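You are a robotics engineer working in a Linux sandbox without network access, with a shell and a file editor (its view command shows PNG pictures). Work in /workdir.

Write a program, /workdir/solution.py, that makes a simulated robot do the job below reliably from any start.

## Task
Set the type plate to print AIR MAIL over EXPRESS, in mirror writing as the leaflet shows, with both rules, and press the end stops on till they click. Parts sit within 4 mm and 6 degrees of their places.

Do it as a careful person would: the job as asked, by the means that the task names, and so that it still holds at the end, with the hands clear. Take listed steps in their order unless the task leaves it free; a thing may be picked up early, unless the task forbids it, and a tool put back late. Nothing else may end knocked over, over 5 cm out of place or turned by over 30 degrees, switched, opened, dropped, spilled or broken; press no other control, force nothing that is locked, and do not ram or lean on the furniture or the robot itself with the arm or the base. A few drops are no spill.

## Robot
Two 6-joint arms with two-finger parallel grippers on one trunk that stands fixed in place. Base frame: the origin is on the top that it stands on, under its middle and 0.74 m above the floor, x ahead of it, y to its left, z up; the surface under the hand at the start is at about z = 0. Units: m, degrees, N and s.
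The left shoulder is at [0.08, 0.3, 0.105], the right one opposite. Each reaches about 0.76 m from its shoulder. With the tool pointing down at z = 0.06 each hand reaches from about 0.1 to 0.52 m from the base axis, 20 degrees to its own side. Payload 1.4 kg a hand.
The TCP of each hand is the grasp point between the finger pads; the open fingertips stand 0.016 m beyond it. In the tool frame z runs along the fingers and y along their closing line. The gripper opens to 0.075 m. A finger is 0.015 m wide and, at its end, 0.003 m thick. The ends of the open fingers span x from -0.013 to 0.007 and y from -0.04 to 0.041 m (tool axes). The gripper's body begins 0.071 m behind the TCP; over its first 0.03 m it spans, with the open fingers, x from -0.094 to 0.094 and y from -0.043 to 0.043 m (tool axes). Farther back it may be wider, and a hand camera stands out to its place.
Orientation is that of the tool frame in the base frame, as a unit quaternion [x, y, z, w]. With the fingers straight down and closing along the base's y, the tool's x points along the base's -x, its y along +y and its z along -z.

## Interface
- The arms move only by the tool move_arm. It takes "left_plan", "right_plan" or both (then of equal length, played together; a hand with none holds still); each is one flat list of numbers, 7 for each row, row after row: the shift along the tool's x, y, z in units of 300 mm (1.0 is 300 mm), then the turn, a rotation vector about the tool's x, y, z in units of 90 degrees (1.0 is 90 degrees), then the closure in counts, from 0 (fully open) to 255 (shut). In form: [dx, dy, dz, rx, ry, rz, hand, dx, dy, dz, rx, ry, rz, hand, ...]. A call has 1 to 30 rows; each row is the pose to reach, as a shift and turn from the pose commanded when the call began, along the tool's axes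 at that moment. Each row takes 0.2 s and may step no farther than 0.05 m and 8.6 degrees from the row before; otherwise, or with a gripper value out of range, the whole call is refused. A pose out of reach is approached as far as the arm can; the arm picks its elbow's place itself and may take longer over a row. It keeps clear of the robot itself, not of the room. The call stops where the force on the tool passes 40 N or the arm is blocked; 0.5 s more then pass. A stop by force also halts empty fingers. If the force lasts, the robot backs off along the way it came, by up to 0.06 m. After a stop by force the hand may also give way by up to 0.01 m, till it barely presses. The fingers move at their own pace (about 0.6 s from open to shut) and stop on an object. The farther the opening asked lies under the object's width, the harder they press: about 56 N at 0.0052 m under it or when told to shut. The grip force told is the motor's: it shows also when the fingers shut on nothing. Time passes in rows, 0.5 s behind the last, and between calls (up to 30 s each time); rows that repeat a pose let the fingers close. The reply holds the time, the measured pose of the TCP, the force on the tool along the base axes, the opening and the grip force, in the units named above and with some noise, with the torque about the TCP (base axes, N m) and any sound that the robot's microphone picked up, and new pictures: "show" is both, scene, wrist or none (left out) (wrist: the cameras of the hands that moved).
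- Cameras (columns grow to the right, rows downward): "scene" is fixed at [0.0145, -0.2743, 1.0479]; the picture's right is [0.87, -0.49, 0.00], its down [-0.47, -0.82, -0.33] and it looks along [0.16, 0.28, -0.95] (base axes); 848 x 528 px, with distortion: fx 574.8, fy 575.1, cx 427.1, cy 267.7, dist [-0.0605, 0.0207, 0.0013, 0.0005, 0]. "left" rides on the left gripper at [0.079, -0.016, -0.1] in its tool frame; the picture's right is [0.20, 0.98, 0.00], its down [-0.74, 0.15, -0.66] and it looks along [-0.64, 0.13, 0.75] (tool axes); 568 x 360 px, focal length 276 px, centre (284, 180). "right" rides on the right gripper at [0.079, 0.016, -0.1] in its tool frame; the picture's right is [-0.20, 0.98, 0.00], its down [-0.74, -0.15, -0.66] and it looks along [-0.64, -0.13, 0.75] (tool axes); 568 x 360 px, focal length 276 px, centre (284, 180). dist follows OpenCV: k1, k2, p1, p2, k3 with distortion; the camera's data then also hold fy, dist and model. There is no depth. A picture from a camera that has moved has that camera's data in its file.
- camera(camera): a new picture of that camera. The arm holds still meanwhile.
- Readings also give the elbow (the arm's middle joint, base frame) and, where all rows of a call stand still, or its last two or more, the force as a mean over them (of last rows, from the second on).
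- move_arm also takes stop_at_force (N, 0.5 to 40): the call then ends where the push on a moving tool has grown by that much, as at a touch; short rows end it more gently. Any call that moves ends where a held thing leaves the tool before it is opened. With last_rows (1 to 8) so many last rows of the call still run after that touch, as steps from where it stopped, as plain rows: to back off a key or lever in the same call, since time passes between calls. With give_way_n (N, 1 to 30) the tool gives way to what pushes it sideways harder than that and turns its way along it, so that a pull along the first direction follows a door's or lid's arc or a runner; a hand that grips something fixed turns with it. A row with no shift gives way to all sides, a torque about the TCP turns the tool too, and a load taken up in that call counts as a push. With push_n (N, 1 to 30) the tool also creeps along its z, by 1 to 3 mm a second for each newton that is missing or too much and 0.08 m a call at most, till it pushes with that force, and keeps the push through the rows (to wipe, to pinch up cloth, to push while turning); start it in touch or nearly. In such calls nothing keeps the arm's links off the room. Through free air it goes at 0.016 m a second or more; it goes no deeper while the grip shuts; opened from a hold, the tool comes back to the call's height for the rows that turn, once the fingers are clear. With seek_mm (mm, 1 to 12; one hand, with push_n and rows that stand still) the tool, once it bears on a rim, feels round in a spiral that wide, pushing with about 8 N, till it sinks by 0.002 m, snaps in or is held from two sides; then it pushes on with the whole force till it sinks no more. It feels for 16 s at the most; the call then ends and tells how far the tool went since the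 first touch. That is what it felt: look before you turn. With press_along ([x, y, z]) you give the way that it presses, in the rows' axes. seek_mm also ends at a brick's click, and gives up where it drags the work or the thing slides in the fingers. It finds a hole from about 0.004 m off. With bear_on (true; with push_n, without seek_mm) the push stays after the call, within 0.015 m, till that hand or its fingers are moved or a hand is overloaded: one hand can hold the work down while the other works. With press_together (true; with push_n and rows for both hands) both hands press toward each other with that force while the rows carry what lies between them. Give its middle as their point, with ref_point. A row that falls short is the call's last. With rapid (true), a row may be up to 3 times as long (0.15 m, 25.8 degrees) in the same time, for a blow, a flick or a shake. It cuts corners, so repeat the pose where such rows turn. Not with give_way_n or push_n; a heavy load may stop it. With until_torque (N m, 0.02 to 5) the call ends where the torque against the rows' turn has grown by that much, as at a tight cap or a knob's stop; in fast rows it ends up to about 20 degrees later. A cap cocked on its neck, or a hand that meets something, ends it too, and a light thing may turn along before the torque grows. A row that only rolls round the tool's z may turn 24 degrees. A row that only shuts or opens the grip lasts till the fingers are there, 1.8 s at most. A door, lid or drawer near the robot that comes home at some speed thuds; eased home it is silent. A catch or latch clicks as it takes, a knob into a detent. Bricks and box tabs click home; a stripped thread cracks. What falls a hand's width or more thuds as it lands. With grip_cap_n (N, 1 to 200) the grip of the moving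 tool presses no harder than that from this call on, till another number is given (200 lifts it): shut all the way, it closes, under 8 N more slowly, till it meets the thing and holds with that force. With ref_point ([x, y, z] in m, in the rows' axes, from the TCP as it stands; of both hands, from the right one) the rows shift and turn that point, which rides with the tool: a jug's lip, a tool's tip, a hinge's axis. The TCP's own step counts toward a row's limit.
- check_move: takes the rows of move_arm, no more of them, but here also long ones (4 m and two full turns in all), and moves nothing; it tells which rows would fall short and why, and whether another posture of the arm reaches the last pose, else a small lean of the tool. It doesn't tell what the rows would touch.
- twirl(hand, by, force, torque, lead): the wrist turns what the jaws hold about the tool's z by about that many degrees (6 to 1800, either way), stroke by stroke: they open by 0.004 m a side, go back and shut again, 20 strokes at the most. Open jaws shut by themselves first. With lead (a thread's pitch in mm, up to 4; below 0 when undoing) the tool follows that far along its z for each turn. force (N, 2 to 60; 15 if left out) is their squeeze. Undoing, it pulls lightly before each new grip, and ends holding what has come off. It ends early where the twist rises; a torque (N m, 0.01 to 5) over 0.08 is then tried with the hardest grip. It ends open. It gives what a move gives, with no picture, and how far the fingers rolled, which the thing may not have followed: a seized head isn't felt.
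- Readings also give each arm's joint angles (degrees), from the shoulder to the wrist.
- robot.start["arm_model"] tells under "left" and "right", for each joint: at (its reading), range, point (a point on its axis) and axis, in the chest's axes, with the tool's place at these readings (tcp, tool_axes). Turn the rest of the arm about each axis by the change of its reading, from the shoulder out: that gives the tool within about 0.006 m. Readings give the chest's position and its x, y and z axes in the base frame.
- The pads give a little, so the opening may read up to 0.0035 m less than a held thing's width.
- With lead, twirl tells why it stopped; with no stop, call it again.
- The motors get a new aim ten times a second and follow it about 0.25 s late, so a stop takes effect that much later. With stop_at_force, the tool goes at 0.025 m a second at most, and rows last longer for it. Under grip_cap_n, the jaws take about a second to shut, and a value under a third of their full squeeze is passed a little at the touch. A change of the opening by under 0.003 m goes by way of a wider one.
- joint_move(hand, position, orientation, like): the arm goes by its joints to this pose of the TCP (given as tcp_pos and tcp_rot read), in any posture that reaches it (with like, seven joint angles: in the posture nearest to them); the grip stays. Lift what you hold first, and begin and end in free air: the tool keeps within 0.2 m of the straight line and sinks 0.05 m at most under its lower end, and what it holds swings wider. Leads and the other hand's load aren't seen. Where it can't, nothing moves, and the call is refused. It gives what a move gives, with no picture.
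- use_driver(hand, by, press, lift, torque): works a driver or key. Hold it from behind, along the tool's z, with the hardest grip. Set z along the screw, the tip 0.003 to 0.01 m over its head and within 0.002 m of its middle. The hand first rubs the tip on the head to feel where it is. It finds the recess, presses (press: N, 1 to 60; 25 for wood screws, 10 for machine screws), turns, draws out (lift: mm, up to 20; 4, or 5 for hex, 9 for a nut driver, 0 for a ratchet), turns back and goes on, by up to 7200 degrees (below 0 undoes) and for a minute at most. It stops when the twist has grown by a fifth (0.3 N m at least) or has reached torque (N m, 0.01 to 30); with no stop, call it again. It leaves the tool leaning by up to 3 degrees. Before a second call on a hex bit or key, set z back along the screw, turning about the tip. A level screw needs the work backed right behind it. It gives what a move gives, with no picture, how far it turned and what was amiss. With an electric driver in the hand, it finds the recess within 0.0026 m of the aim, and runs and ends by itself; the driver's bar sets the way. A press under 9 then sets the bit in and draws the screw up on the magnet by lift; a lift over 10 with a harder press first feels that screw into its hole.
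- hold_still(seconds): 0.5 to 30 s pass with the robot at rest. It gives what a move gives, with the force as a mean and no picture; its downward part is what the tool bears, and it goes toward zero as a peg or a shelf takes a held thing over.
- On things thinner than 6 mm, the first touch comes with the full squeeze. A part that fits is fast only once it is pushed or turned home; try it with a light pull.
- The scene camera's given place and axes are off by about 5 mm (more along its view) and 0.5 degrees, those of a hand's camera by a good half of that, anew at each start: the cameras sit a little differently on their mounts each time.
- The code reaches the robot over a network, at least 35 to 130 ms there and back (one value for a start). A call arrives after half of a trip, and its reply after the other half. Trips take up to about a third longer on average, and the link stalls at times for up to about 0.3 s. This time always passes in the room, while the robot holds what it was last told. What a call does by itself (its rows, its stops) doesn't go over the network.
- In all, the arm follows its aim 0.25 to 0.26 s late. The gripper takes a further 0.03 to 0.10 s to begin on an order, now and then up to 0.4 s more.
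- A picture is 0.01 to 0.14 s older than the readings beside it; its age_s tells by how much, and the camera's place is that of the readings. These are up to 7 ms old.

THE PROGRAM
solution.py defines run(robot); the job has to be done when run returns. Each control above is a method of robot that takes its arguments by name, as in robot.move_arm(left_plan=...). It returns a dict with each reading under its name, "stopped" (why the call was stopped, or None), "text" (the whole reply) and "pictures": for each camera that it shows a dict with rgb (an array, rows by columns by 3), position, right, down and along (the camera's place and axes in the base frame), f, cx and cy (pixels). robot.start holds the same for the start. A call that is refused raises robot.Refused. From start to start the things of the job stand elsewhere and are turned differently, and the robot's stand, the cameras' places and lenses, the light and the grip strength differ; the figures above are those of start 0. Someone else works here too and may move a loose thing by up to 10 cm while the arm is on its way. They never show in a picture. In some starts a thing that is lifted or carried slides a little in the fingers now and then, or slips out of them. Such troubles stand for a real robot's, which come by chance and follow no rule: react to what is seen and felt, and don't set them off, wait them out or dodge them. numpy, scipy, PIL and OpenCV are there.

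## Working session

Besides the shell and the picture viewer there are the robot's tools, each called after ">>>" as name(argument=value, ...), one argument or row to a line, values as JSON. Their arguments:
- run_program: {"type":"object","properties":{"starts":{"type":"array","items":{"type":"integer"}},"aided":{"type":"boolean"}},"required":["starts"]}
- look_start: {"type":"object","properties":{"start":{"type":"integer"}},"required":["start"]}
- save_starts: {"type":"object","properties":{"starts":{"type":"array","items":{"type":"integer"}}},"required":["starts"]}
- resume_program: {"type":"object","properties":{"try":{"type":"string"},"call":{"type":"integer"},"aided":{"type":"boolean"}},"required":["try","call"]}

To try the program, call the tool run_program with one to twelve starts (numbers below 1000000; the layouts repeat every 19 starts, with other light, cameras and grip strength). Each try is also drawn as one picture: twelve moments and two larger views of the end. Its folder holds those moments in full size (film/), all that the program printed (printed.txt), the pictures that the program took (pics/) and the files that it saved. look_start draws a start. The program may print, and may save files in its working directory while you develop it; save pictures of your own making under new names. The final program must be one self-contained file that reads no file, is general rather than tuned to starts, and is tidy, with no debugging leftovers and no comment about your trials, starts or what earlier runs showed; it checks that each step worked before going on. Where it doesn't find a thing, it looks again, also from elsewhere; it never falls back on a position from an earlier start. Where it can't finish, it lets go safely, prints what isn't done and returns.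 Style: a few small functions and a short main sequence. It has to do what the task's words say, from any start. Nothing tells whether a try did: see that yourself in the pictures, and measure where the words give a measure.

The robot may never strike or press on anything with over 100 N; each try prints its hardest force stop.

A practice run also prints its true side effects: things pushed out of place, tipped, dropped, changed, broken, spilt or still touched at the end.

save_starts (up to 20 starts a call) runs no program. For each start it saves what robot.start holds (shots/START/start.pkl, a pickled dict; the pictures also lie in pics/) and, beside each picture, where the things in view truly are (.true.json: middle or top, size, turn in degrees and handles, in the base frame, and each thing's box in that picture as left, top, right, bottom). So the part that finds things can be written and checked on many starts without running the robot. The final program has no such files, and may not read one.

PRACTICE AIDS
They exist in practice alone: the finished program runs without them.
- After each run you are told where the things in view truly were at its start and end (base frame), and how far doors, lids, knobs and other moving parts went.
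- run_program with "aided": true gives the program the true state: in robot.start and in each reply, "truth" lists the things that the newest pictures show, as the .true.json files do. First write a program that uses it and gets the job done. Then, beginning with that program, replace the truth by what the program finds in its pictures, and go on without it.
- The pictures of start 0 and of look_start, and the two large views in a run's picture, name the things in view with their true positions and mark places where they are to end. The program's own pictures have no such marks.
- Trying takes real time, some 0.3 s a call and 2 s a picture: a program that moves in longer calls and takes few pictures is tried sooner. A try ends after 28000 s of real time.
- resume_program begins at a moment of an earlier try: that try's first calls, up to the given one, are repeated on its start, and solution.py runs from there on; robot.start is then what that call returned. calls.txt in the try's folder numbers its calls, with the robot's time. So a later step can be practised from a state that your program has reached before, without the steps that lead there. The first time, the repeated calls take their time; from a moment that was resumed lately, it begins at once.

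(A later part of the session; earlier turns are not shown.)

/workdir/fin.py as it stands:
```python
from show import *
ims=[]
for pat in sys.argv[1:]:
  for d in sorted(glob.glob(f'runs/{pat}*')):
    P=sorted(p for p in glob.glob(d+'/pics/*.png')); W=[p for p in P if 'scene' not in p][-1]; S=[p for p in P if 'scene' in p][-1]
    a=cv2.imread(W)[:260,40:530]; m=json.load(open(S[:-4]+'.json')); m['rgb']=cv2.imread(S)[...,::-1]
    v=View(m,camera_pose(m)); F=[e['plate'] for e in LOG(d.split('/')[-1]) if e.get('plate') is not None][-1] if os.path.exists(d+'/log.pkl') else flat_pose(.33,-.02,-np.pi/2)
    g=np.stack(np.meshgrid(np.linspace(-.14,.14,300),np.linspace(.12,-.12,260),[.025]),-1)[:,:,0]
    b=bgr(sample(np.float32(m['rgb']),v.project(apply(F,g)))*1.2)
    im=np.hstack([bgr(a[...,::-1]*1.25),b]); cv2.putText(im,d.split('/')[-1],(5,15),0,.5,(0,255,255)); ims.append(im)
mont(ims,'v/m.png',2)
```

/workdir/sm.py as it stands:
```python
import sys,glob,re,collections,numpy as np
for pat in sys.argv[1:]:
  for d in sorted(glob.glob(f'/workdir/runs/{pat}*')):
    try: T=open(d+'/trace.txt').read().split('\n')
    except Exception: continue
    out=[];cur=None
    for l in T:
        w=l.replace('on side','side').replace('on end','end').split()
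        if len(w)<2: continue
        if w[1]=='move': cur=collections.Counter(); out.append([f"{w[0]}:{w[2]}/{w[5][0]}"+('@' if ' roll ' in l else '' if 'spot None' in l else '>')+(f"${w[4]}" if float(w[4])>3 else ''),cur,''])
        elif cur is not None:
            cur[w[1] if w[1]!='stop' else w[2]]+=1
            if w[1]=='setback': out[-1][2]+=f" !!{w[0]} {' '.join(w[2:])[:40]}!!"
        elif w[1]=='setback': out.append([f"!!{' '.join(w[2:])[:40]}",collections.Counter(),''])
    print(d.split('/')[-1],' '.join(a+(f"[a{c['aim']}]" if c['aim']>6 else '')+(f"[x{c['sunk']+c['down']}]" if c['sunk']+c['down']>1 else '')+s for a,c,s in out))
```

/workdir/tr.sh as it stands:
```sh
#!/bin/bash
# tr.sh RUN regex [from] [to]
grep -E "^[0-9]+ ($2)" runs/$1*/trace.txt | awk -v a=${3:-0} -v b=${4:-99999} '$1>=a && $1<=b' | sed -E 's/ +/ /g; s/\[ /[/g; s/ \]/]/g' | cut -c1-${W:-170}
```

>>> run_program(
  starts=[102,103,104,105,108,114,115,116,117,118],
)

```text
start 102: the program ran to its end; ended at 912 s after 520 calls; force stops 0; side effects: none; picture: runs/040_start102/film.png
truly, at the start (base frame, m): type plate middle [0.327, -0.038, 0.011], turned -78.0 degrees; letter a type block middle [0.526, 0.255, 0.012], turned -173.0 degrees; letter i type block middle [0.579, -0.263, 0.012], turned 150.0 degrees; letter r type block middle [0.293, 0.2, 0.012], turned 92.0 degrees; blank type block middle [0.345, -0.316, 0.01], turned 96.0 degrees; letter m type block middle [0.572, 0.058, 0.012], turned -117.0 degrees; letter a type block middle [0.096, 0.073, 0.012], turned 1.0 degrees; letter i type block middle [0.377, 0.231, 0.012], turned -107.0 degrees; letter l type block middle [0.337, 0.142, 0.012], turned -110.0 degrees; letter e type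 block middle [0.341, -0.364, 0.012], turned -175.0 degrees; letter x type block middle [0.359, 0.293, 0.012], turned -74.0 degrees; letter p type block middle [0.152, -0.053, 0.012], turned 16.0 degrees; letter r type block middle [0.427, 0.28, 0.012], turned -152.0 degrees; letter e type block middle [0.507, 0.048, 0.012], turned 56.0 degrees; letter s type block middle [0.466, -0.424, 0.012], turned 64.0 degrees; letter s type block middle [0.577, -0.196, 0.012], turned 76.0 degrees
truly, at the end (base frame, m): type plate middle [0.327, -0.038, 0.011], turned -78.0 degrees; letter a type block middle [0.369, -0.113, 0.021], turned -78.0 degrees; letter i type block middle [0.345, 0.004, 0.021], turned -78.0 degrees; letter r type block middle [0.361, -0.074, 0.021], turned -78.0 degrees; blank type block middle [0.357, -0.055, 0.019], turned -78.0 degrees; letter m type block middle [0.353, -0.035, 0.021], turned -78.0 degrees; letter a type block middle [0.349, -0.016, 0.021], turned -78.0 degrees; letter i type block middle [0.365, -0.094, 0.021], turned 102.0 degrees; letter l type block middle [0.341, 0.024, 0.021], turned -78.0 degrees; letter e type block middle [0.317, -0.114, 0.021], turned -78.0 degrees; letter x type block middle [0.312, -0.095, 0.021], turned -78.0 degrees; letter p type block middle [0.308, -0.075, 0.021], turned -78.0 degrees; letter r type block middle [0.304, -0.055, 0.021], turned -78.0 degrees; letter e type block middle [0.3, -0.036, 0.021], turned -78.0 degrees; letter s type block middle [0.296, -0.016, 0.021], turned 102.0 degrees; letter s type block middle [0.292, 0.003, 0.021], turned -78.0 degrees
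The plate is set.

start 103: the program ran to its end; ended at 817 s after 456 calls; force stops 0; side effects: none; picture: runs/040_start103/film.png
truly, at the start (base frame, m): type plate middle [0.36, -0.05, 0.011], turned -90.0 degrees; letter a type block middle [0.304, 0.098, 0.012], turned -61.0 degrees; letter i type block middle [0.24, 0.076, 0.012], turned -169.0 degrees; letter r type block middle [0.442, 0.147, 0.012], turned -13.0 degrees; blank type block middle [0.296, -0.417, 0.01], turned -157.0 degrees; letter m type block middle [0.194, 0.033, 0.012], turned 38.0 degrees; letter a type block middle [0.51, 0.234, 0.012], turned 84.0 degrees; letter i type block middle [0.463, 0.219, 0.012], turned 114.0 degrees; letter l type block middle [0.378, 0.237, 0.012], turned 162.0 degrees; letter e type block middle [0.484, -0.155, 0.012], turned 64.0 degrees; letter x type block middle [0.24, -0.166, 0.012], turned -109.0 degrees; letter p type block middle [0.517, -0.251, 0.012], turned 160.0 degrees; letter r type block middle [0.233, 0.177, 0.012], turned 40.0 degrees; letter e type block middle [0.326, 0.287, 0.012], turned -82.0 degrees; letter s type block middle [0.465, -0.272, 0.012], turned -68.0 degrees; letter s type block middle [0.267, -0.302, 0.012], turned 119.0 degrees
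truly, at the end (base frame, m): type plate middle [0.36, -0.05, 0.011], turned -90.0 degrees; letter a type block middle [0.386, -0.133, 0.021], turned -90.0 degrees; letter i type block middle [0.386, -0.113, 0.021], turned -90.0 degrees; letter r type block middle [0.386, -0.093, 0.021], turned -90.0 degrees; blank type block middle [0.386, -0.073, 0.019], turned -90.0 degrees; letter m type block middle [0.386, -0.053, 0.021], turned -90.0 degrees; letter a type block middle [0.386, -0.032, 0.021], turned -90.0 degrees; letter i type block middle [0.386, -0.012, 0.021], turned 90.0 degrees; letter l type block middle [0.386, 0.008, 0.021], turned -90.0 degrees; letter e type block middle [0.334, -0.043, 0.021], turned -90.0 degrees; letter x type block middle [0.334, -0.103, 0.021], turned -90.0 degrees; letter p type block middle [0.334, -0.083, 0.021], turned -90.0 degrees; letter r type block middle [0.334, -0.063, 0.021], turned -90.0 degrees; letter e type block middle [0.334, -0.123, 0.021], turned -90.0 degrees; letter s type block middle [0.333, -0.003, 0.021], turned 90.0 degrees; letter s type block middle [0.333, -0.023, 0.021], turned -90.0 degrees
Setback: the part has slid in the fingers.
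The plate is set.

start 104: the program ran to its end; ended at 704 s after 422 calls; force stops 0; side effects: none; picture: runs/040_start104/film.png
truly, at the start (base frame, m): type plate middle [0.36, 0.25, 0.011], turned -90.0 degrees; letter a type block middle [0.446, 0.609, 0.012], turned 42.0 degrees; letter i type block middle [0.307, 0.098, 0.012], turned 60.0 degrees; letter r type block middle [0.247, 0.378, 0.012], turned -103.0 degrees; blank type block middle [0.361, -0.151, 0.01], turned 40.0 degrees; letter m type block middle [0.261, 0.432, 0.012], turned 38.0 degrees; letter a type block middle [0.141, 0.427, 0.012], turned 18.0 degrees; letter i type block middle [0.344, 0.438, 0.012], turned 149.0 degrees; letter l type block middle [0.307, 0.491, 0.012], turned 139.0 degrees; letter e type block middle [0.194, 0.266, 0.012], turned -161.0 degrees; letter x type block middle [0.405, 0.425, 0.012], turned 124.0 degrees; letter p type block middle [0.488, 0.087, 0.012], turned 109.0 degrees; letter r type block middle [0.438, 0.556, 0.012], turned -86.0 degrees; letter e type block middle [0.503, 0.161, 0.012], turned -21.0 degrees; letter s type block middle [0.186, 0.098, 0.012], turned -32.0 degrees; letter s type block middle [0.407, 0.016, 0.012], turned 43.0 degrees
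truly, at the end (base frame, m): type plate middle [0.36, 0.25, 0.011], turned -90.0 degrees; letter a type block middle [0.386, 0.168, 0.021], turned -90.0 degrees; letter i type block middle [0.386, 0.188, 0.021], turned 90.0 degrees; letter r type block middle [0.386, 0.208, 0.021], turned -90.0 degrees; blank type block middle [0.386, 0.228, 0.019], turned 90.0 degrees; letter m type block middle [0.386, 0.248, 0.021], turned -90.0 degrees; letter a type block middle [0.386, 0.268, 0.021], turned -90.0 degrees; letter i type block middle [0.386, 0.288, 0.021], turned 90.0 degrees; letter l type block middle [0.386, 0.308, 0.021], turned -90.0 degrees; letter e type block middle [0.334, 0.258, 0.021], turned -90.0 degrees; letter x type block middle [0.334, 0.198, 0.021], turned 90.0 degrees; letter p type block middle [0.334, 0.218, 0.021], turned -90.0 degrees; letter r type block middle [0.334, 0.238, 0.021], turned -90.0 degrees; letter e type block middle [0.334, 0.178, 0.021], turned -90.0 degrees; letter s type block middle [0.334, 0.278, 0.021], turned -90.0 degrees; letter s type block middle [0.334, 0.3, 0.021], turned 90.0 degrees
Setback: the part has slid in the fingers.
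Setback: the part has slid in the fingers.
The plate is set.

start 105: the program ran to its end; ended at 904 s after 514 calls; force stops 0; side effects: none; picture: runs/040_start105/film.png
truly, at the start (base frame, m): type plate middle [0.31, 0.0, 0.011], turned -90.0 degrees; letter a type block middle [0.185, 0.054, 0.012], turned 163.0 degrees; letter i type block middle [0.284, 0.175, 0.012], turned 96.0 degrees; letter r type block middle [0.261, -0.17, 0.012], turned 156.0 degrees; blank type block middle [0.463, -0.349, 0.01], turned 77.0 degrees; letter m type block middle [0.151, 0.199, 0.012], turned -174.0 degrees; letter i type block middle [0.112, 0.112, 0.012], turned -2.0 degrees; letter l type block middle [0.425, 0.158, 0.012], turned 109.0 degrees; letter e type block middle [0.152, -0.127, 0.012], turned -88.0 degrees; letter x type block middle [0.418, 0.215, 0.012], turned -53.0 degrees; letter p type block middle [0.161, -0.224, 0.012], turned 117.0 degrees; letter r type block middle [0.251, 0.232, 0.012], turned 144.0 degrees; letter e type block middle [0.457, 0.068, 0.012], turned 128.0 degrees; letter s type block middle [0.165, -0.3, 0.012], turned -60.0 degrees; letter s type block middle [0.508, -0.157, 0.012], turned -75.0 degrees; type rule middle [0.397, 0.317, 0.012], turned 2.0 degrees
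truly, at the end (base frame, m): type plate middle [0.31, 0.0, 0.011], turned -90.0 degrees; letter a type block middle [0.336, -0.082, 0.021], turned -90.0 degrees; letter i type block middle [0.336, -0.062, 0.021], turned 90.0 degrees; letter r type block middle [0.336, -0.042, 0.021], turned -90.0 degrees; blank type block middle [0.336, -0.022, 0.019], turned 90.0 degrees; letter m type block middle [0.336, -0.002, 0.021], turned -90.0 degrees; letter a type block middle [0.336, 0.018, 0.021], turned -90.0 degrees; letter i type block middle [0.336, 0.038, 0.021], turned 90.0 degrees; letter l type block middle [0.336, 0.058, 0.021], turned -90.0 degrees; letter e type block middle [0.284, -0.072, 0.021], turned -90.0 degrees; letter x type block middle [0.284, -0.052, 0.021], turned -90.0 degrees; letter p type block middle [0.284, -0.032, 0.021], turned -90.0 degrees; letter r type block middle [0.284, -0.012, 0.021], turned -90.0 degrees; letter e type block middle [0.284, 0.008, 0.021], turned -90.0 degrees; letter s type block middle [0.284, 0.048, 0.021], turned 90.0 degrees; letter s type block middle [0.284, 0.028, 0.021], turned 90.0 degrees
The plate is set.

start 108: the program ran to its end; ended at 933 s after 521 calls; force stops 0; side effects: none; picture: runs/040_start108/film.png
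truly, at the start (base frame, m): type plate middle [0.389, -0.12, 0.011], turned 178.0 degrees; letter a type block middle [0.299, 0.066, 0.012], turned -50.0 degrees; letter i type block middle [0.172, -0.405, 0.012], turned -143.0 degrees; letter r type block middle [0.352, 0.051, 0.012], turned 15.0 degrees; blank type block middle [0.268, -0.563, 0.01], turned 80.0 degrees; letter m type block middle [0.525, 0.017, 0.012], turned -55.0 degrees; letter a type block middle [0.236, -0.16, 0.012], turned 67.0 degrees; letter i type block middle [0.154, -0.045, 0.012], turned -80.0 degrees; letter l type block middle [0.301, 0.146, 0.012], turned 18.0 degrees; letter e type block middle [0.57, -0.378, 0.012], turned 54.0 degrees; letter x type block middle [0.559, 0.119, 0.012], turned -63.0 degrees; letter p type block middle [0.53, -0.489, 0.012], turned -141.0 degrees; letter r type block middle [0.533, 0.214, 0.012], turned 3.0 degrees; letter e type block middle [0.562, -0.141, 0.012], turned 74.0 degrees; letter s type block middle [0.34, -0.488, 0.012], turned 127.0 degrees; letter s type block middle [0.298, -0.377, 0.012], turned -137.0 degrees
truly, at the end (base frame, m): type plate middle [0.389, -0.12, 0.011], turned 178.0 degrees; letter a type block middle [0.306, -0.143, 0.021], turned 178.0 degrees; letter i type block middle [0.426, -0.147, 0.021], turned 178.0 degrees; letter r type block middle [0.346, -0.145, 0.021], turned 178.0 degrees; blank type block middle [0.366, -0.145, 0.019], turned 178.0 degrees; letter m type block middle [0.386, -0.146, 0.021], turned 178.0 degrees; letter a type block middle [0.406, -0.146, 0.021], turned 178.0 degrees; letter i type block middle [0.326, -0.144, 0.021], turned 178.0 degrees; letter l type block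 middle [0.446, -0.147, 0.021], turned 178.0 degrees; letter e type block middle [0.397, -0.094, 0.021], turned 178.0 degrees; letter x type block middle [0.337, -0.093, 0.021], turned -2.0 degrees; letter p type block middle [0.357, -0.093, 0.021], turned 178.0 degrees; letter r type block middle [0.377, -0.094, 0.021], turned 178.0 degrees; letter e type block middle [0.317, -0.092, 0.021], turned 178.0 degrees; letter s type block middle [0.417, -0.095, 0.021], turned 178.0 degrees; letter s type block middle [0.437, -0.096, 0.021], turned 178.0 degrees
Setback: the part is not the one expected.
The plate is set.

start 114: the program ran to its end; ended at 889 s after 451 calls; force stops 0; side effects: none; picture: runs/040_start114/film.png
truly, at the start (base frame, m): type plate middle [0.31, 0.0, 0.011], turned -90.0 degrees; letter a type block middle [0.433, 0.103, 0.012], turned -48.0 degrees; letter i type block middle [0.332, -0.412, 0.012], turned 22.0 degrees; letter r type block middle [0.269, 0.234, 0.012], turned -133.0 degrees; blank type block middle [0.427, -0.328, 0.01], turned 73.0 degrees; letter m type block middle [0.19, 0.047, 0.012], turned 34.0 degrees; letter a type block middle [0.419, 0.274, 0.012], turned -14.0 degrees; letter i type block middle [0.467, 0.351, 0.012], turned -58.0 degrees; letter l type block middle [0.232, 0.163, 0.012], turned -139.0 degrees; letter e type block middle [0.382, -0.359, 0.012], turned -10.0 degrees; letter x type block middle [0.453, 0.017, 0.012], turned 150.0 degrees; letter p type block middle [0.173, -0.117, 0.012], turned 129.0 degrees; letter r type block middle [0.255, 0.359, 0.012], turned -62.0 degrees; letter e type block middle [0.501, -0.072, 0.012], turned 25.0 degrees; letter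 s type block middle [0.225, -0.23, 0.012], turned 123.0 degrees; letter s type block middle [0.397, -0.23, 0.012], turned 25.0 degrees
truly, at the end (base frame, m): type plate middle [0.31, 0.0, 0.011], turned -90.0 degrees; letter a type block middle [0.336, -0.082, 0.021], turned -90.0 degrees; letter i type block middle [0.336, 0.038, 0.021], turned 90.0 degrees; letter r type block middle [0.284, -0.012, 0.021], turned -90.0 degrees; blank type block middle [0.336, -0.022, 0.019], turned 90.0 degrees; letter m type block middle [0.336, -0.002, 0.021], turned -90.0 degrees; letter a type block middle [0.336, 0.018, 0.021], turned -90.0 degrees; letter i type block middle [0.336, -0.062, 0.021], turned -90.0 degrees; letter l type block middle [0.336, 0.058, 0.021], turned -90.0 degrees; letter e type block middle [0.284, -0.072, 0.021], turned -90.0 degrees; letter x type block middle [0.284, -0.052, 0.021], turned 90.0 degrees; letter p type block middle [0.284, -0.032, 0.021], turned -90.0 degrees; letter r type block middle [0.336, -0.042, 0.021], turned -90.0 degrees; letter e type block middle [0.284, 0.008, 0.021], turned -90.0 degrees; letter s type block middle [0.284, 0.048, 0.021], turned -90.0 degrees; letter s type block middle [0.284, 0.028, 0.021], turned 90.0 degrees
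The plate is set.

start 115: the program ran to its end; ended at 944 s after 516 calls; force stops 0; side effects: none; picture: runs/040_start115/film.png
truly, at the start (base frame, m): type plate middle [0.36, -0.05, 0.011], turned -90.0 degrees; letter a type block middle [0.234, -0.144, 0.012], turned -150.0 degrees; letter i type block middle [0.18, -0.416, 0.012], turned 12.0 degrees; letter r type block middle [0.261, 0.191, 0.012], turned 121.0 degrees; blank type block middle [0.349, -0.333, 0.01], turned 176.0 degrees; letter m type block middle [0.212, 0.22, 0.012], turned -163.0 degrees; letter a type block middle [0.562, -0.031, 0.012], turned 160.0 degrees; letter i type block middle [0.55, -0.136, 0.012], turned 131.0 degrees; letter l type block middle [0.236, 0.094, 0.012], turned -74.0 degrees; letter e type block middle [0.245, -0.332, 0.012], turned -2.0 degrees; letter x type block middle [0.387, 0.217, 0.012], turned -36.0 degrees; letter p type block middle [0.539, -0.292, 0.012], turned 53.0 degrees; letter r type block middle [0.506, 0.309, 0.012], turned -163.0 degrees; letter e type block middle [0.468, 0.216, 0.012], turned -178.0 degrees; letter s type block middle [0.439, -0.265, 0.012], turned -168.0 degrees; letter s type block middle [0.307, -0.391, 0.012], turned 118.0 degrees
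truly, at the end (base frame, m): type plate middle [0.36, -0.05, 0.011], turned -90.0 degrees; letter a type block middle [0.386, -0.132, 0.021], turned -90.0 degrees; letter i type block middle [0.386, -0.112, 0.021], turned 90.0 degrees; letter r type block middle [0.386, -0.092, 0.021], turned -90.0 degrees; blank type block middle [0.386, -0.072, 0.019], turned -90.0 degrees; letter m type block middle [0.386, -0.052, 0.021], turned -90.0 degrees; letter a type block middle [0.386, -0.032, 0.021], turned -90.0 degrees; letter i type block middle [0.386, -0.012, 0.021], turned 90.0 degrees; letter l type block middle [0.386, 0.008, 0.021], turned -90.0 degrees; letter e type block middle [0.334, -0.122, 0.021], turned -90.0 degrees; letter x type block middle [0.334, -0.102, 0.021], turned -90.0 degrees; letter p type block middle [0.334, -0.082, 0.021], turned -90.0 degrees; letter r type block middle [0.334, -0.062, 0.021], turned -90.0 degrees; letter e type block middle [0.334, -0.042, 0.021], turned -90.0 degrees; letter s type block middle [0.334, -0.002, 0.021], turned -90.0 degrees; letter s type block middle [0.334, -0.022, 0.021], turned -90.0 degrees
The plate is set.

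start 116: the program ran to its end; ended at 935 s after 512 calls; force stops 0; side effects: none; picture: runs/040_start116/film.png
truly, at the start (base frame, m): type plate middle [0.31, 0.0, 0.011], turned -90.0 degrees; letter a type block middle [0.455, 0.024, 0.012], turned -80.0 degrees; letter i type block middle [0.166, -0.29, 0.012], turned -54.0 degrees; letter r type block middle [0.116, 0.075, 0.012], turned -161.0 degrees; blank type block middle [0.194, -0.23, 0.01], turned 163.0 degrees; letter m type block middle [0.365, 0.135, 0.012], turned 78.0 degrees; letter a type block middle [0.295, 0.258, 0.012], turned 117.0 degrees; letter i type block middle [0.184, 0.303, 0.012], turned 45.0 degrees; letter l type block middle [0.156, 0.209, 0.012], turned 69.0 degrees; letter e type block middle [0.55, -0.085, 0.012], turned 152.0 degrees; letter x type block middle [0.167, 0.119, 0.012], turned -70.0 degrees; letter p type block middle [0.498, -0.154, 0.012], turned -76.0 degrees; letter r type block middle [0.165, -0.044, 0.012], turned -33.0 degrees; letter e type block middle [0.27, 0.184, 0.012], turned 56.0 degrees; letter s type block middle [0.347, -0.375, 0.012], turned -93.0 degrees; letter s type block middle [0.367, -0.245, 0.012], turned 30.0 degrees
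truly, at the end (base frame, m): type plate middle [0.31, 0.0, 0.011], turned -90.0 degrees; letter a type block middle [0.336, -0.082, 0.021], turned -90.0 degrees; letter i type block middle [0.336, 0.038, 0.021], turned 90.0 degrees; letter r type block middle [0.284, -0.012, 0.021], turned -90.0 degrees; blank type block middle [0.336, -0.022, 0.019], turned -90.0 degrees; letter m type block middle [0.336, -0.002, 0.021], turned -90.0 degrees; letter a type block middle [0.336, 0.018, 0.021], turned -90.0 degrees; letter i type block middle [0.336, -0.062, 0.021], turned 90.0 degrees; letter l type block middle [0.336, 0.058, 0.021], turned -90.0 degrees; letter e type block middle [0.284, 0.008, 0.021], turned -90.0 degrees; letter x type block middle [0.284, -0.052, 0.021], turned -90.0 degrees; letter p type block middle [0.284, -0.032, 0.021], turned -90.0 degrees; letter r type block middle [0.336, -0.042, 0.021], turned -90.0 degrees; letter e type block middle [0.284, -0.072, 0.021], turned -90.0 degrees; letter s type block middle [0.284, 0.048, 0.021], turned 90.0 degrees; letter s type block middle [0.284, 0.028, 0.021], turned 90.0 degrees
Setback: the way is blocked.
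Setback: the part is not the one expected.
Setback: the part is not the one expected.
The plate is set.

start 117: the program ran to its end; ended at 982 s after 531 calls; force stops 0; side effects: none; picture: runs/040_start117/film.png
truly, at the start (base frame, m): type plate middle [0.36, -0.05, 0.011], turned -90.0 degrees; letter a type block middle [0.385, 0.188, 0.012], turned 74.0 degrees; letter i type block middle [0.233, -0.399, 0.012], turned -20.0 degrees; letter r type block middle [0.158, 0.037, 0.012], turned -174.0 degrees; blank type block middle [0.568, -0.235, 0.01], turned 38.0 degrees; letter m type block middle [0.227, 0.023, 0.012], turned 13.0 degrees; letter a type block middle [0.49, -0.082, 0.012], turned 132.0 degrees; letter i type block middle [0.545, -0.049, 0.012], turned 176.0 degrees; letter l type block middle [0.247, 0.231, 0.012], turned 167.0 degrees; letter e type block middle [0.451, -0.26, 0.012], turned -56.0 degrees; letter x type block middle [0.496, 0.024, 0.012], turned 7.0 degrees; letter p type block middle [0.395, -0.321, 0.012], turned 153.0 degrees; letter r type block middle [0.337, 0.142, 0.012], turned 40.0 degrees; letter e type block middle [0.455, 0.126, 0.012], turned 179.0 degrees; letter s type block middle [0.576, -0.102, 0.012], turned -147.0 degrees; letter s type block middle [0.239, -0.177, 0.012], turned -4.0 degrees
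truly, at the end (base frame, m): type plate middle [0.36, -0.05, 0.011], turned -90.0 degrees; letter a type block middle [0.386, -0.032, 0.021], turned -90.0 degrees; letter i type block middle [0.386, -0.012, 0.021], turned -90.0 degrees; letter r type block middle [0.334, -0.062, 0.021], turned -90.0 degrees; blank type block middle [0.386, -0.072, 0.019], turned -90.0 degrees; letter m type block middle [0.386, -0.052, 0.021], turned -90.0 degrees; letter a type block middle [0.386, -0.132, 0.021], turned -90.0 degrees; letter i type block middle [0.386, -0.112, 0.021], turned -90.0 degrees; letter l type block middle [0.386, 0.008, 0.021], turned -90.0 degrees; letter e type block middle [0.334, -0.122, 0.021], turned -90.0 degrees; letter x type block middle [0.334, -0.102, 0.021], turned -90.0 degrees; letter p type block middle [0.334, -0.082, 0.021], turned -90.0 degrees; letter r type block middle [0.386, -0.092, 0.021], turned -90.0 degrees; letter e type block middle [0.334, -0.042, 0.021], turned -90.0 degrees; letter s type block middle [0.333, -0.002, 0.021], turned -90.0 degrees; letter s type block middle [0.334, -0.022, 0.021], turned 90.0 degrees
Setback: the part has slipped out.
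The plate is set.

start 118: the program ran to its end; ended at 836 s after 461 calls; force stops 0; side effects: none; picture: runs/040_start118/film.png
truly, at the start (base frame, m): type plate middle [0.31, 0.0, 0.011], turned -90.0 degrees; letter a type block middle [0.351, 0.256, 0.012], turned 45.0 degrees; letter r type block middle [0.352, 0.384, 0.012], turned -37.0 degrees; blank type block middle [0.261, -0.312, 0.01], turned -173.0 degrees; letter m type block middle [0.434, 0.145, 0.012], turned -82.0 degrees; letter a type block middle [0.315, 0.166, 0.012], turned -113.0 degrees; letter i type block middle [0.414, 0.356, 0.012], turned 52.0 degrees; letter l type block middle [0.158, 0.125, 0.012], turned 101.0 degrees; letter e type block middle [0.437, -0.423, 0.012], turned 138.0 degrees; letter x type block middle [0.485, 0.285, 0.012], turned -25.0 degrees; letter p type block middle [0.51, -0.066, 0.012], turned -122.0 degrees; letter e type block middle [0.459, 0.041, 0.012], turned -105.0 degrees; letter s type block middle [0.172, 0.073, 0.012], turned -26.0 degrees; letter s type block middle [0.188, -0.338, 0.012], turned 88.0 degrees; type rule middle [0.519, 0.058, 0.012], turned 82.0 degrees; type rule middle [0.422, -0.265, 0.012], turned 146.0 degrees
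truly, at the end (base frame, m): type plate middle [0.31, 0.0, 0.011], turned -90.0 degrees; letter a type block middle [0.336, 0.018, 0.021], turned -90.0 degrees; letter i type block middle [0.336, -0.062, 0.021], turned 90.0 degrees; letter r type block middle [0.284, -0.012, 0.021], turned -90.0 degrees; blank type block middle [0.336, -0.022, 0.019], turned 90.0 degrees; letter m type block middle [0.336, -0.002, 0.021], turned -90.0 degrees; letter a type block middle [0.336, -0.082, 0.021], turned -90.0 degrees; letter i type block middle [0.336, 0.038, 0.021], turned -90.0 degrees; letter l type block middle [0.336, 0.058, 0.021], turned -90.0 degrees; letter e type block middle [0.284, -0.072, 0.021], turned -90.0 degrees; letter x type block middle [0.284, -0.052, 0.021], turned -90.0 degrees; letter p type block middle [0.284, -0.032, 0.021], turned -90.0 degrees; letter r type block middle [0.336, -0.042, 0.021], turned -90.0 degrees; letter e type block middle [0.284, 0.008, 0.021], turned -90.0 degrees; letter s type block middle [0.284, 0.028, 0.021], turned -90.0 degrees; letter s type block middle [0.284, 0.048, 0.021], turned 90.0 degrees
Setback: the part is not the one expected.
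The plate is set.
```

```bash
cd /workdir && python3 sm.py 040 && python3 fin.py 040
```

```text
040_start102 15:A/l> 23:A/r 54:I/l[a8] 99:R/l> 107:R/l 137:blank/r 173:M/l> 181:M/r 208:A/r> 216:A/r 243:I/r 270:L/l 303:E/r 342:X/l[a8] 387:P/l 414:R/l> 422:R/l 452:E/l> 460:E/l 487:S/r 520:S/r> 528:S/r 555:rule/r 579:rule/r[a12][x4] 636:stop/r 658:stop/l
040_start103 15:A/r 42:I/r 69:R/l 96:blank/r 129:M/l 159:A/l> 167:A/r 194:I/l 218:L/l> 226:L/l 256:E/l 287:X/r 314:P/r 342:R/l !!350 the part has slid in the fingers!! 354:R/l 381:E/r> 389:E/l 419:S/r 446:S/r 476:rule/r 497:rule/l 515:stop/l 537:stop/r
040_start104 15:A/l 42:I/l 69:R/l 96:blank/r> 104:blank/l !!112 the part has slid in the fingers!! 116:blank/l 140:M/l 164:A/l !!174 the part has slid in the fingers!! 178:A/l 205:I/l 229:L/l 256:E/l 283:X/l 310:P/l 335:R/l 359:E/l 383:S/l 407:S/l 440:rule/l 458:rule/l 485:stop/l 505:stop/l[x2]
040_start105 15:A/r 42:I/l 66:R/r 93:blank/r 120:M/l> 128:M/l 155:A/l>$3.14 156:A/l>$3.54 164:A/l 191:I/r 233:L/l> 241:L/l 274:E/l 298:X/l 325:P/r>$3.01 333:P/r 363:R/l> 371:R/l 398:E/l> 407:E/l 434:S/r> 442:S/l 469:S/r> 477:S/r 504:rule/r 531:rule/l 555:stop/r 575:stop/r
040_start108 15:A/r 45:I/r 72:R/r> 80:R/r 110:blank/r 137:M/l> !!138 the part is not the one expected!! 140:M/l> 150:M/r 177:A/r> 185:A/r 212:I/r 239:L/l> 247:L/r 277:E/r> 285:E/r 312:X/l 339:P/r 366:R/l> 374:R/r 408:E/r> 416:E/l[a12][x2] 473:S/r 503:S/r 536:rule/r 554:rule/l 572:stop/r 592:stop/r
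040_start114 15:A/l 45:I/l 72:R/l 99:blank/r 126:M/l 153:A/l 177:I/r 204:L/r 231:E/r> 239:E/l 266:X/l 293:P/r 320:R/r 347:E/r> 355:E/r 382:S/r 409:S/r 436:rule/l 460:rule/r 479:stop/l 500:stop/r
040_start115 15:A/r 45:I/r 75:R/l> 83:R/r 119:blank/r 146:M/l> 154:M/r 184:A/l> 195:A/l 219:I/r> 227:I/l 254:L/l 281:E/r> 289:E/r 316:X/l 343:P/r> 351:P/r 378:R/l> 387:R/r 414:E/l> 422:E/r 449:S/r 476:S/r 509:rule/r 527:rule/l 545:stop/l 565:stop/r
040_start116 15:A/l 40:I/l> 48:I/l 81:R/r 108:blank/r 150:M/l 180:A/l> 188:A/l 215:I/r> 216:I/r> 224:I/r !!232 the way is blocked!! 235:I/l 262:L/l> 263:L/l> 271:L/r 304:E/l 337:X/r 370:P/r 397:R/l 424:E/r 451:S/r 481:S/r 514:rule/r 532:rule/l 550:stop/l[x2] 584:stop/r> !!585 the part is not the one expected!! 587:stop/r> !!588 the part is not the one expected!! 590:stop/l> 591:stop/l> 599:stop/l
040_start117 15:A/r 42:I/r 69:R/l 93:blank/r> 101:blank/r 131:M/l 158:A/l 191:I/r> 199:I/r 229:L/l> 237:L/r 264:E/r> 272:E/r 305:X/l 330:P/r !!336 the part has slipped out!! 340:side/r@ 348:P/r> 356:P/r 386:R/l 419:E/l> 427:E/r 457:S/r 484:S/r 511:rule/r 529:rule/l> 537:rule/l[x2] 570:stop/l[x2] 600:stop/r
040_start118 15:A/l 39:I/r !!40 the part is not the one expected!! 42:I/r 69:R/l 99:blank/r> 107:blank/l 134:M/l 161:A/l 185:I/l 209:L/r> 217:L/l 244:E/r 271:X/l 298:P/r 325:R/l 352:E/r 379:S/l 406:S/r> 414:S/r 447:rule/r 465:rule/r>$3.10 473:rule/r 495:stop/r[x2] 523:stop/l
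```

View /workdir/v/m.png

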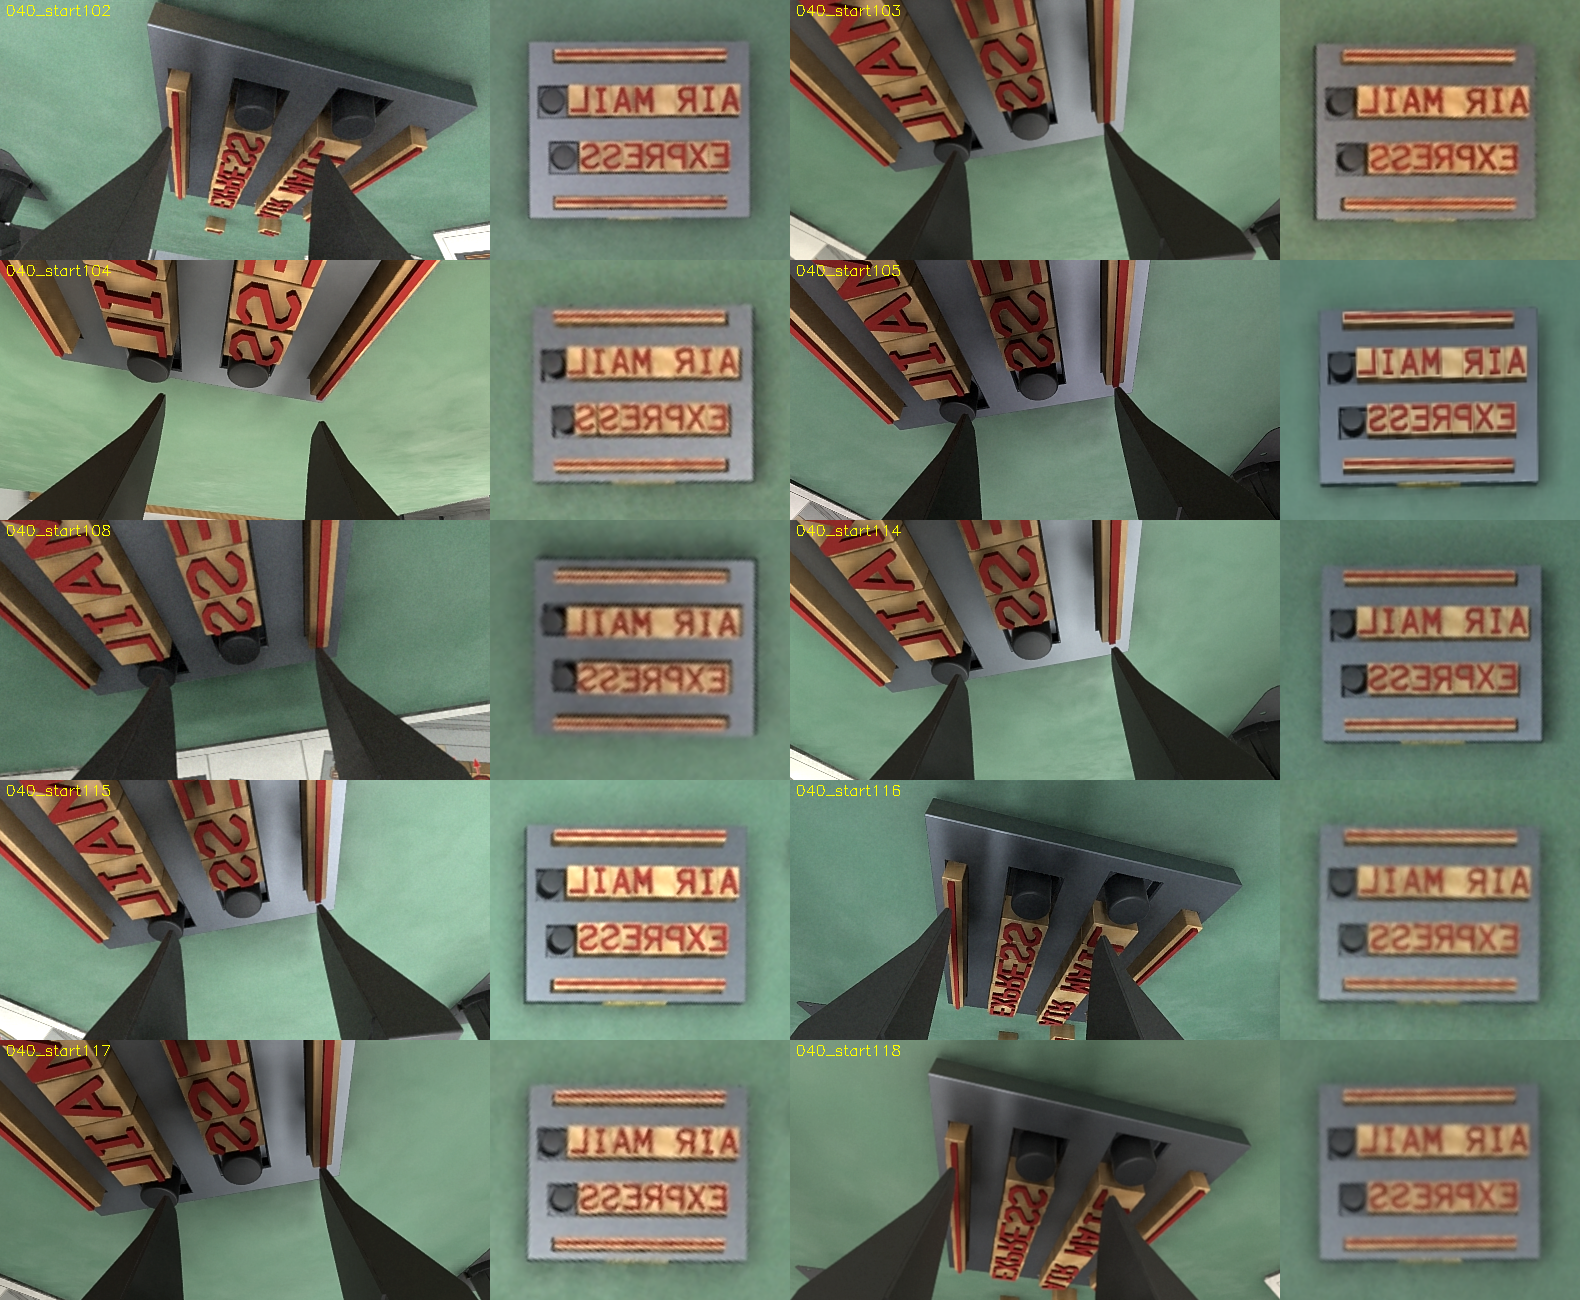

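```bash
cd /workdir && cp -r src src_bak3 && W=170 ./tr.sh 040_start116 "move|setback|stopped|held|grip" 224 236; W=130 ./tr.sh 040_start116 "move|setback|stopped" 583 600;  W=130 ./tr.sh 040_start104 "move|setback|held|grip" 104 113; W=130 ./tr.sh 040_start104 "move|setback|held|grip" 164 175;W=130 ./tr.sh 040_start103 "move|setback|held|grip" 342 351; W=130 ./tr.sh 040_start102 "aim|sunk" 579 636; ./tr.sh 040_start116 survey 584 590 
```

```text
224 move I cost 0.01 right (0.256,-0.179,-90) lean 15 w 28 mid 3 skew 0 set spot None
229 grip R t=350.0 -1.10
230 held R t=351.6 [0, 0, 0, 0, 0, 0, 0] 0.00 [-0.4 -0. 0.6 0. -0.1 0.]
231 stopped R t=352.8 stopped in row 3 (right hand): the held thing left the tool; the commanded pose is now the measured one [1.1, -0.1, 0.1]
232 setback the way is blocked
235 move I cost 0.01 left (0.195,-0.145,-85) lean 15 w 28 mid 3 skew 0 set spot None
584 move stop cost 2.03 right (0.072,-0.072,150) lean 45 w 21 mid 0 skew 0 None spot (0.165,0.000,90)
585 setback the part is not the one expected
587 move stop cost 2.03 right (0.072,-0.072,120) lean 45 w 21 mid 0 skew 0 None spot (0.165,0.000,90)
588 setback the part is not the one expected
590 move stop cost 2.29 left (0.072,-0.072,0) lean -30 w 21 mid 0 skew 0 None spot (0.165,0.000,30)
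591 move stop cost 2.45 left (0.072,-0.072,0) lean -15 w 21 mid 0 skew 0 None spot (0.165,0.000,30)
599 move stop cost 0.01 left (0.165,-0.001,-150) lean 15 w 21 mid 0 skew 0 set spot None
104 move blank cost 0.01 left (0.255,0.045,0) lean 15 w 28 mid 3 skew 0 set spot None
109 grip L t=182.3 -1.10
110 held L t=183.9 [18, 18, 18, 0, 18, 0, 7] 1.00 [0.6 0.1 1. -0. -0.3 0.]
111 held L t=187.5 [11, 0, 11, 0, 4, 0, 18] 0.58 [-6.1 -1.8 -8.4 -0. 0. 0.1]
112 setback the part has slid in the fingers
164 move A cost 0.89 left (0.139,0.429,20) lean 25 w 28 mid 3 skew 0 set spot None
169 grip L t=273.4 -1.10
170 held L t=274.9 [20, 20, 12, 0, 5, 0, 5] 0.80 [0. 0.3 0.2 0. -0.1 -0.]
171 held L t=279.1 [12, 0, 8, 0, 10, 0, 10] 0.48 [0.1 0.2 0.2 -0. -0.2 0.]
173 held L t=280.7 [8, 4, 12, 0, 11, 5, 18] 0.53 [-3.7 -0.5 -7.5 0.1 0.1 0.1]
174 setback the part has slid in the fingers
342 move R cost 0.01 left (0.237,0.195,40) lean 15 w 28 mid 3 skew 0 set spot None
347 grip L t=482.1 -1.10
348 held L t=483.6 [22, 22, 0, 0, 0, 0, 0] 0.85 [1.1 0.2 1.3 0.1 0. -0.1]
349 held L t=488.4 [8, 9, 4, 3, 9, 3, 16] 0.43 [-4.9 -1. -6.2 0. -0. -0.]
350 setback the part has slid in the fingers
590 aim R t=801.7 [2.1 -1.9 -1.5 0.2 0.1 0.1]
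593 aim R t=803.0 [2. -3.1 -1.8 -0.4 -0.3 0.3]
596 aim R t=804.2 [0.8 -0.8 -1. -0.3 -0.1 -0.1]
599 aim R t=805.7 [0.5 0.7 -2.2 -0.3 -0.6 -0.4]
602 aim R t=806.9 [0.3 -0.3 -0.7 0.3 -0.2 0.2]
605 sunk R t=809.5 [-1.2 2.6 6.5 1. 0.1 -0.3] [0.4, -1.7, 9.9]
608 aim R t=812.1 [-1.6 -1.7 1.4 -0.3 0.3 0.2]
611 aim R t=813.6 [-0.1 0.3 -1.3 0.2 -0.4 0.1]
614 sunk R t=816.4 [-2.1 3.2 6.7 0.5 0.2 0.] [0.3, -1.6, 10.9]
617 aim R t=819.0 [-2.3 0.5 -0.6 0.2 0.2 0.2]
620 aim R t=820.2 [-1.5 -0.8 -0.2 0. 0.1 0.2]
623 aim R t=821.7 [0.6 0.6 -0.8 0.4 -0.4 -0.2]
626 sunk R t=824.4 [-1.6 4. 7. 1.2 0.6 -0.2] [-0.1, -0.7, 9.7]
629 aim R t=826.9 [0.5 -0.2 -0.2 0.2 0.1 0.1]
632 aim R t=828.4 [0.5 0.8 1. -0. -0.2 -0.2]
635 sunk R t=831.0 [-1.1 0.9 -1.7 0.6 0.3 0.] [0.9, -1.4, 6.8]
586 survey plate (0.315,-0.002,-89) N(0.377,-0.169,85) T(0.311,-0.228,-85) stop(0.072,-0.072,0)
589 survey plate (0.315,-0.002,-89) N(0.377,-0.169,85) T(0.311,-0.228,-85) stop(0.072,-0.072,0)
```

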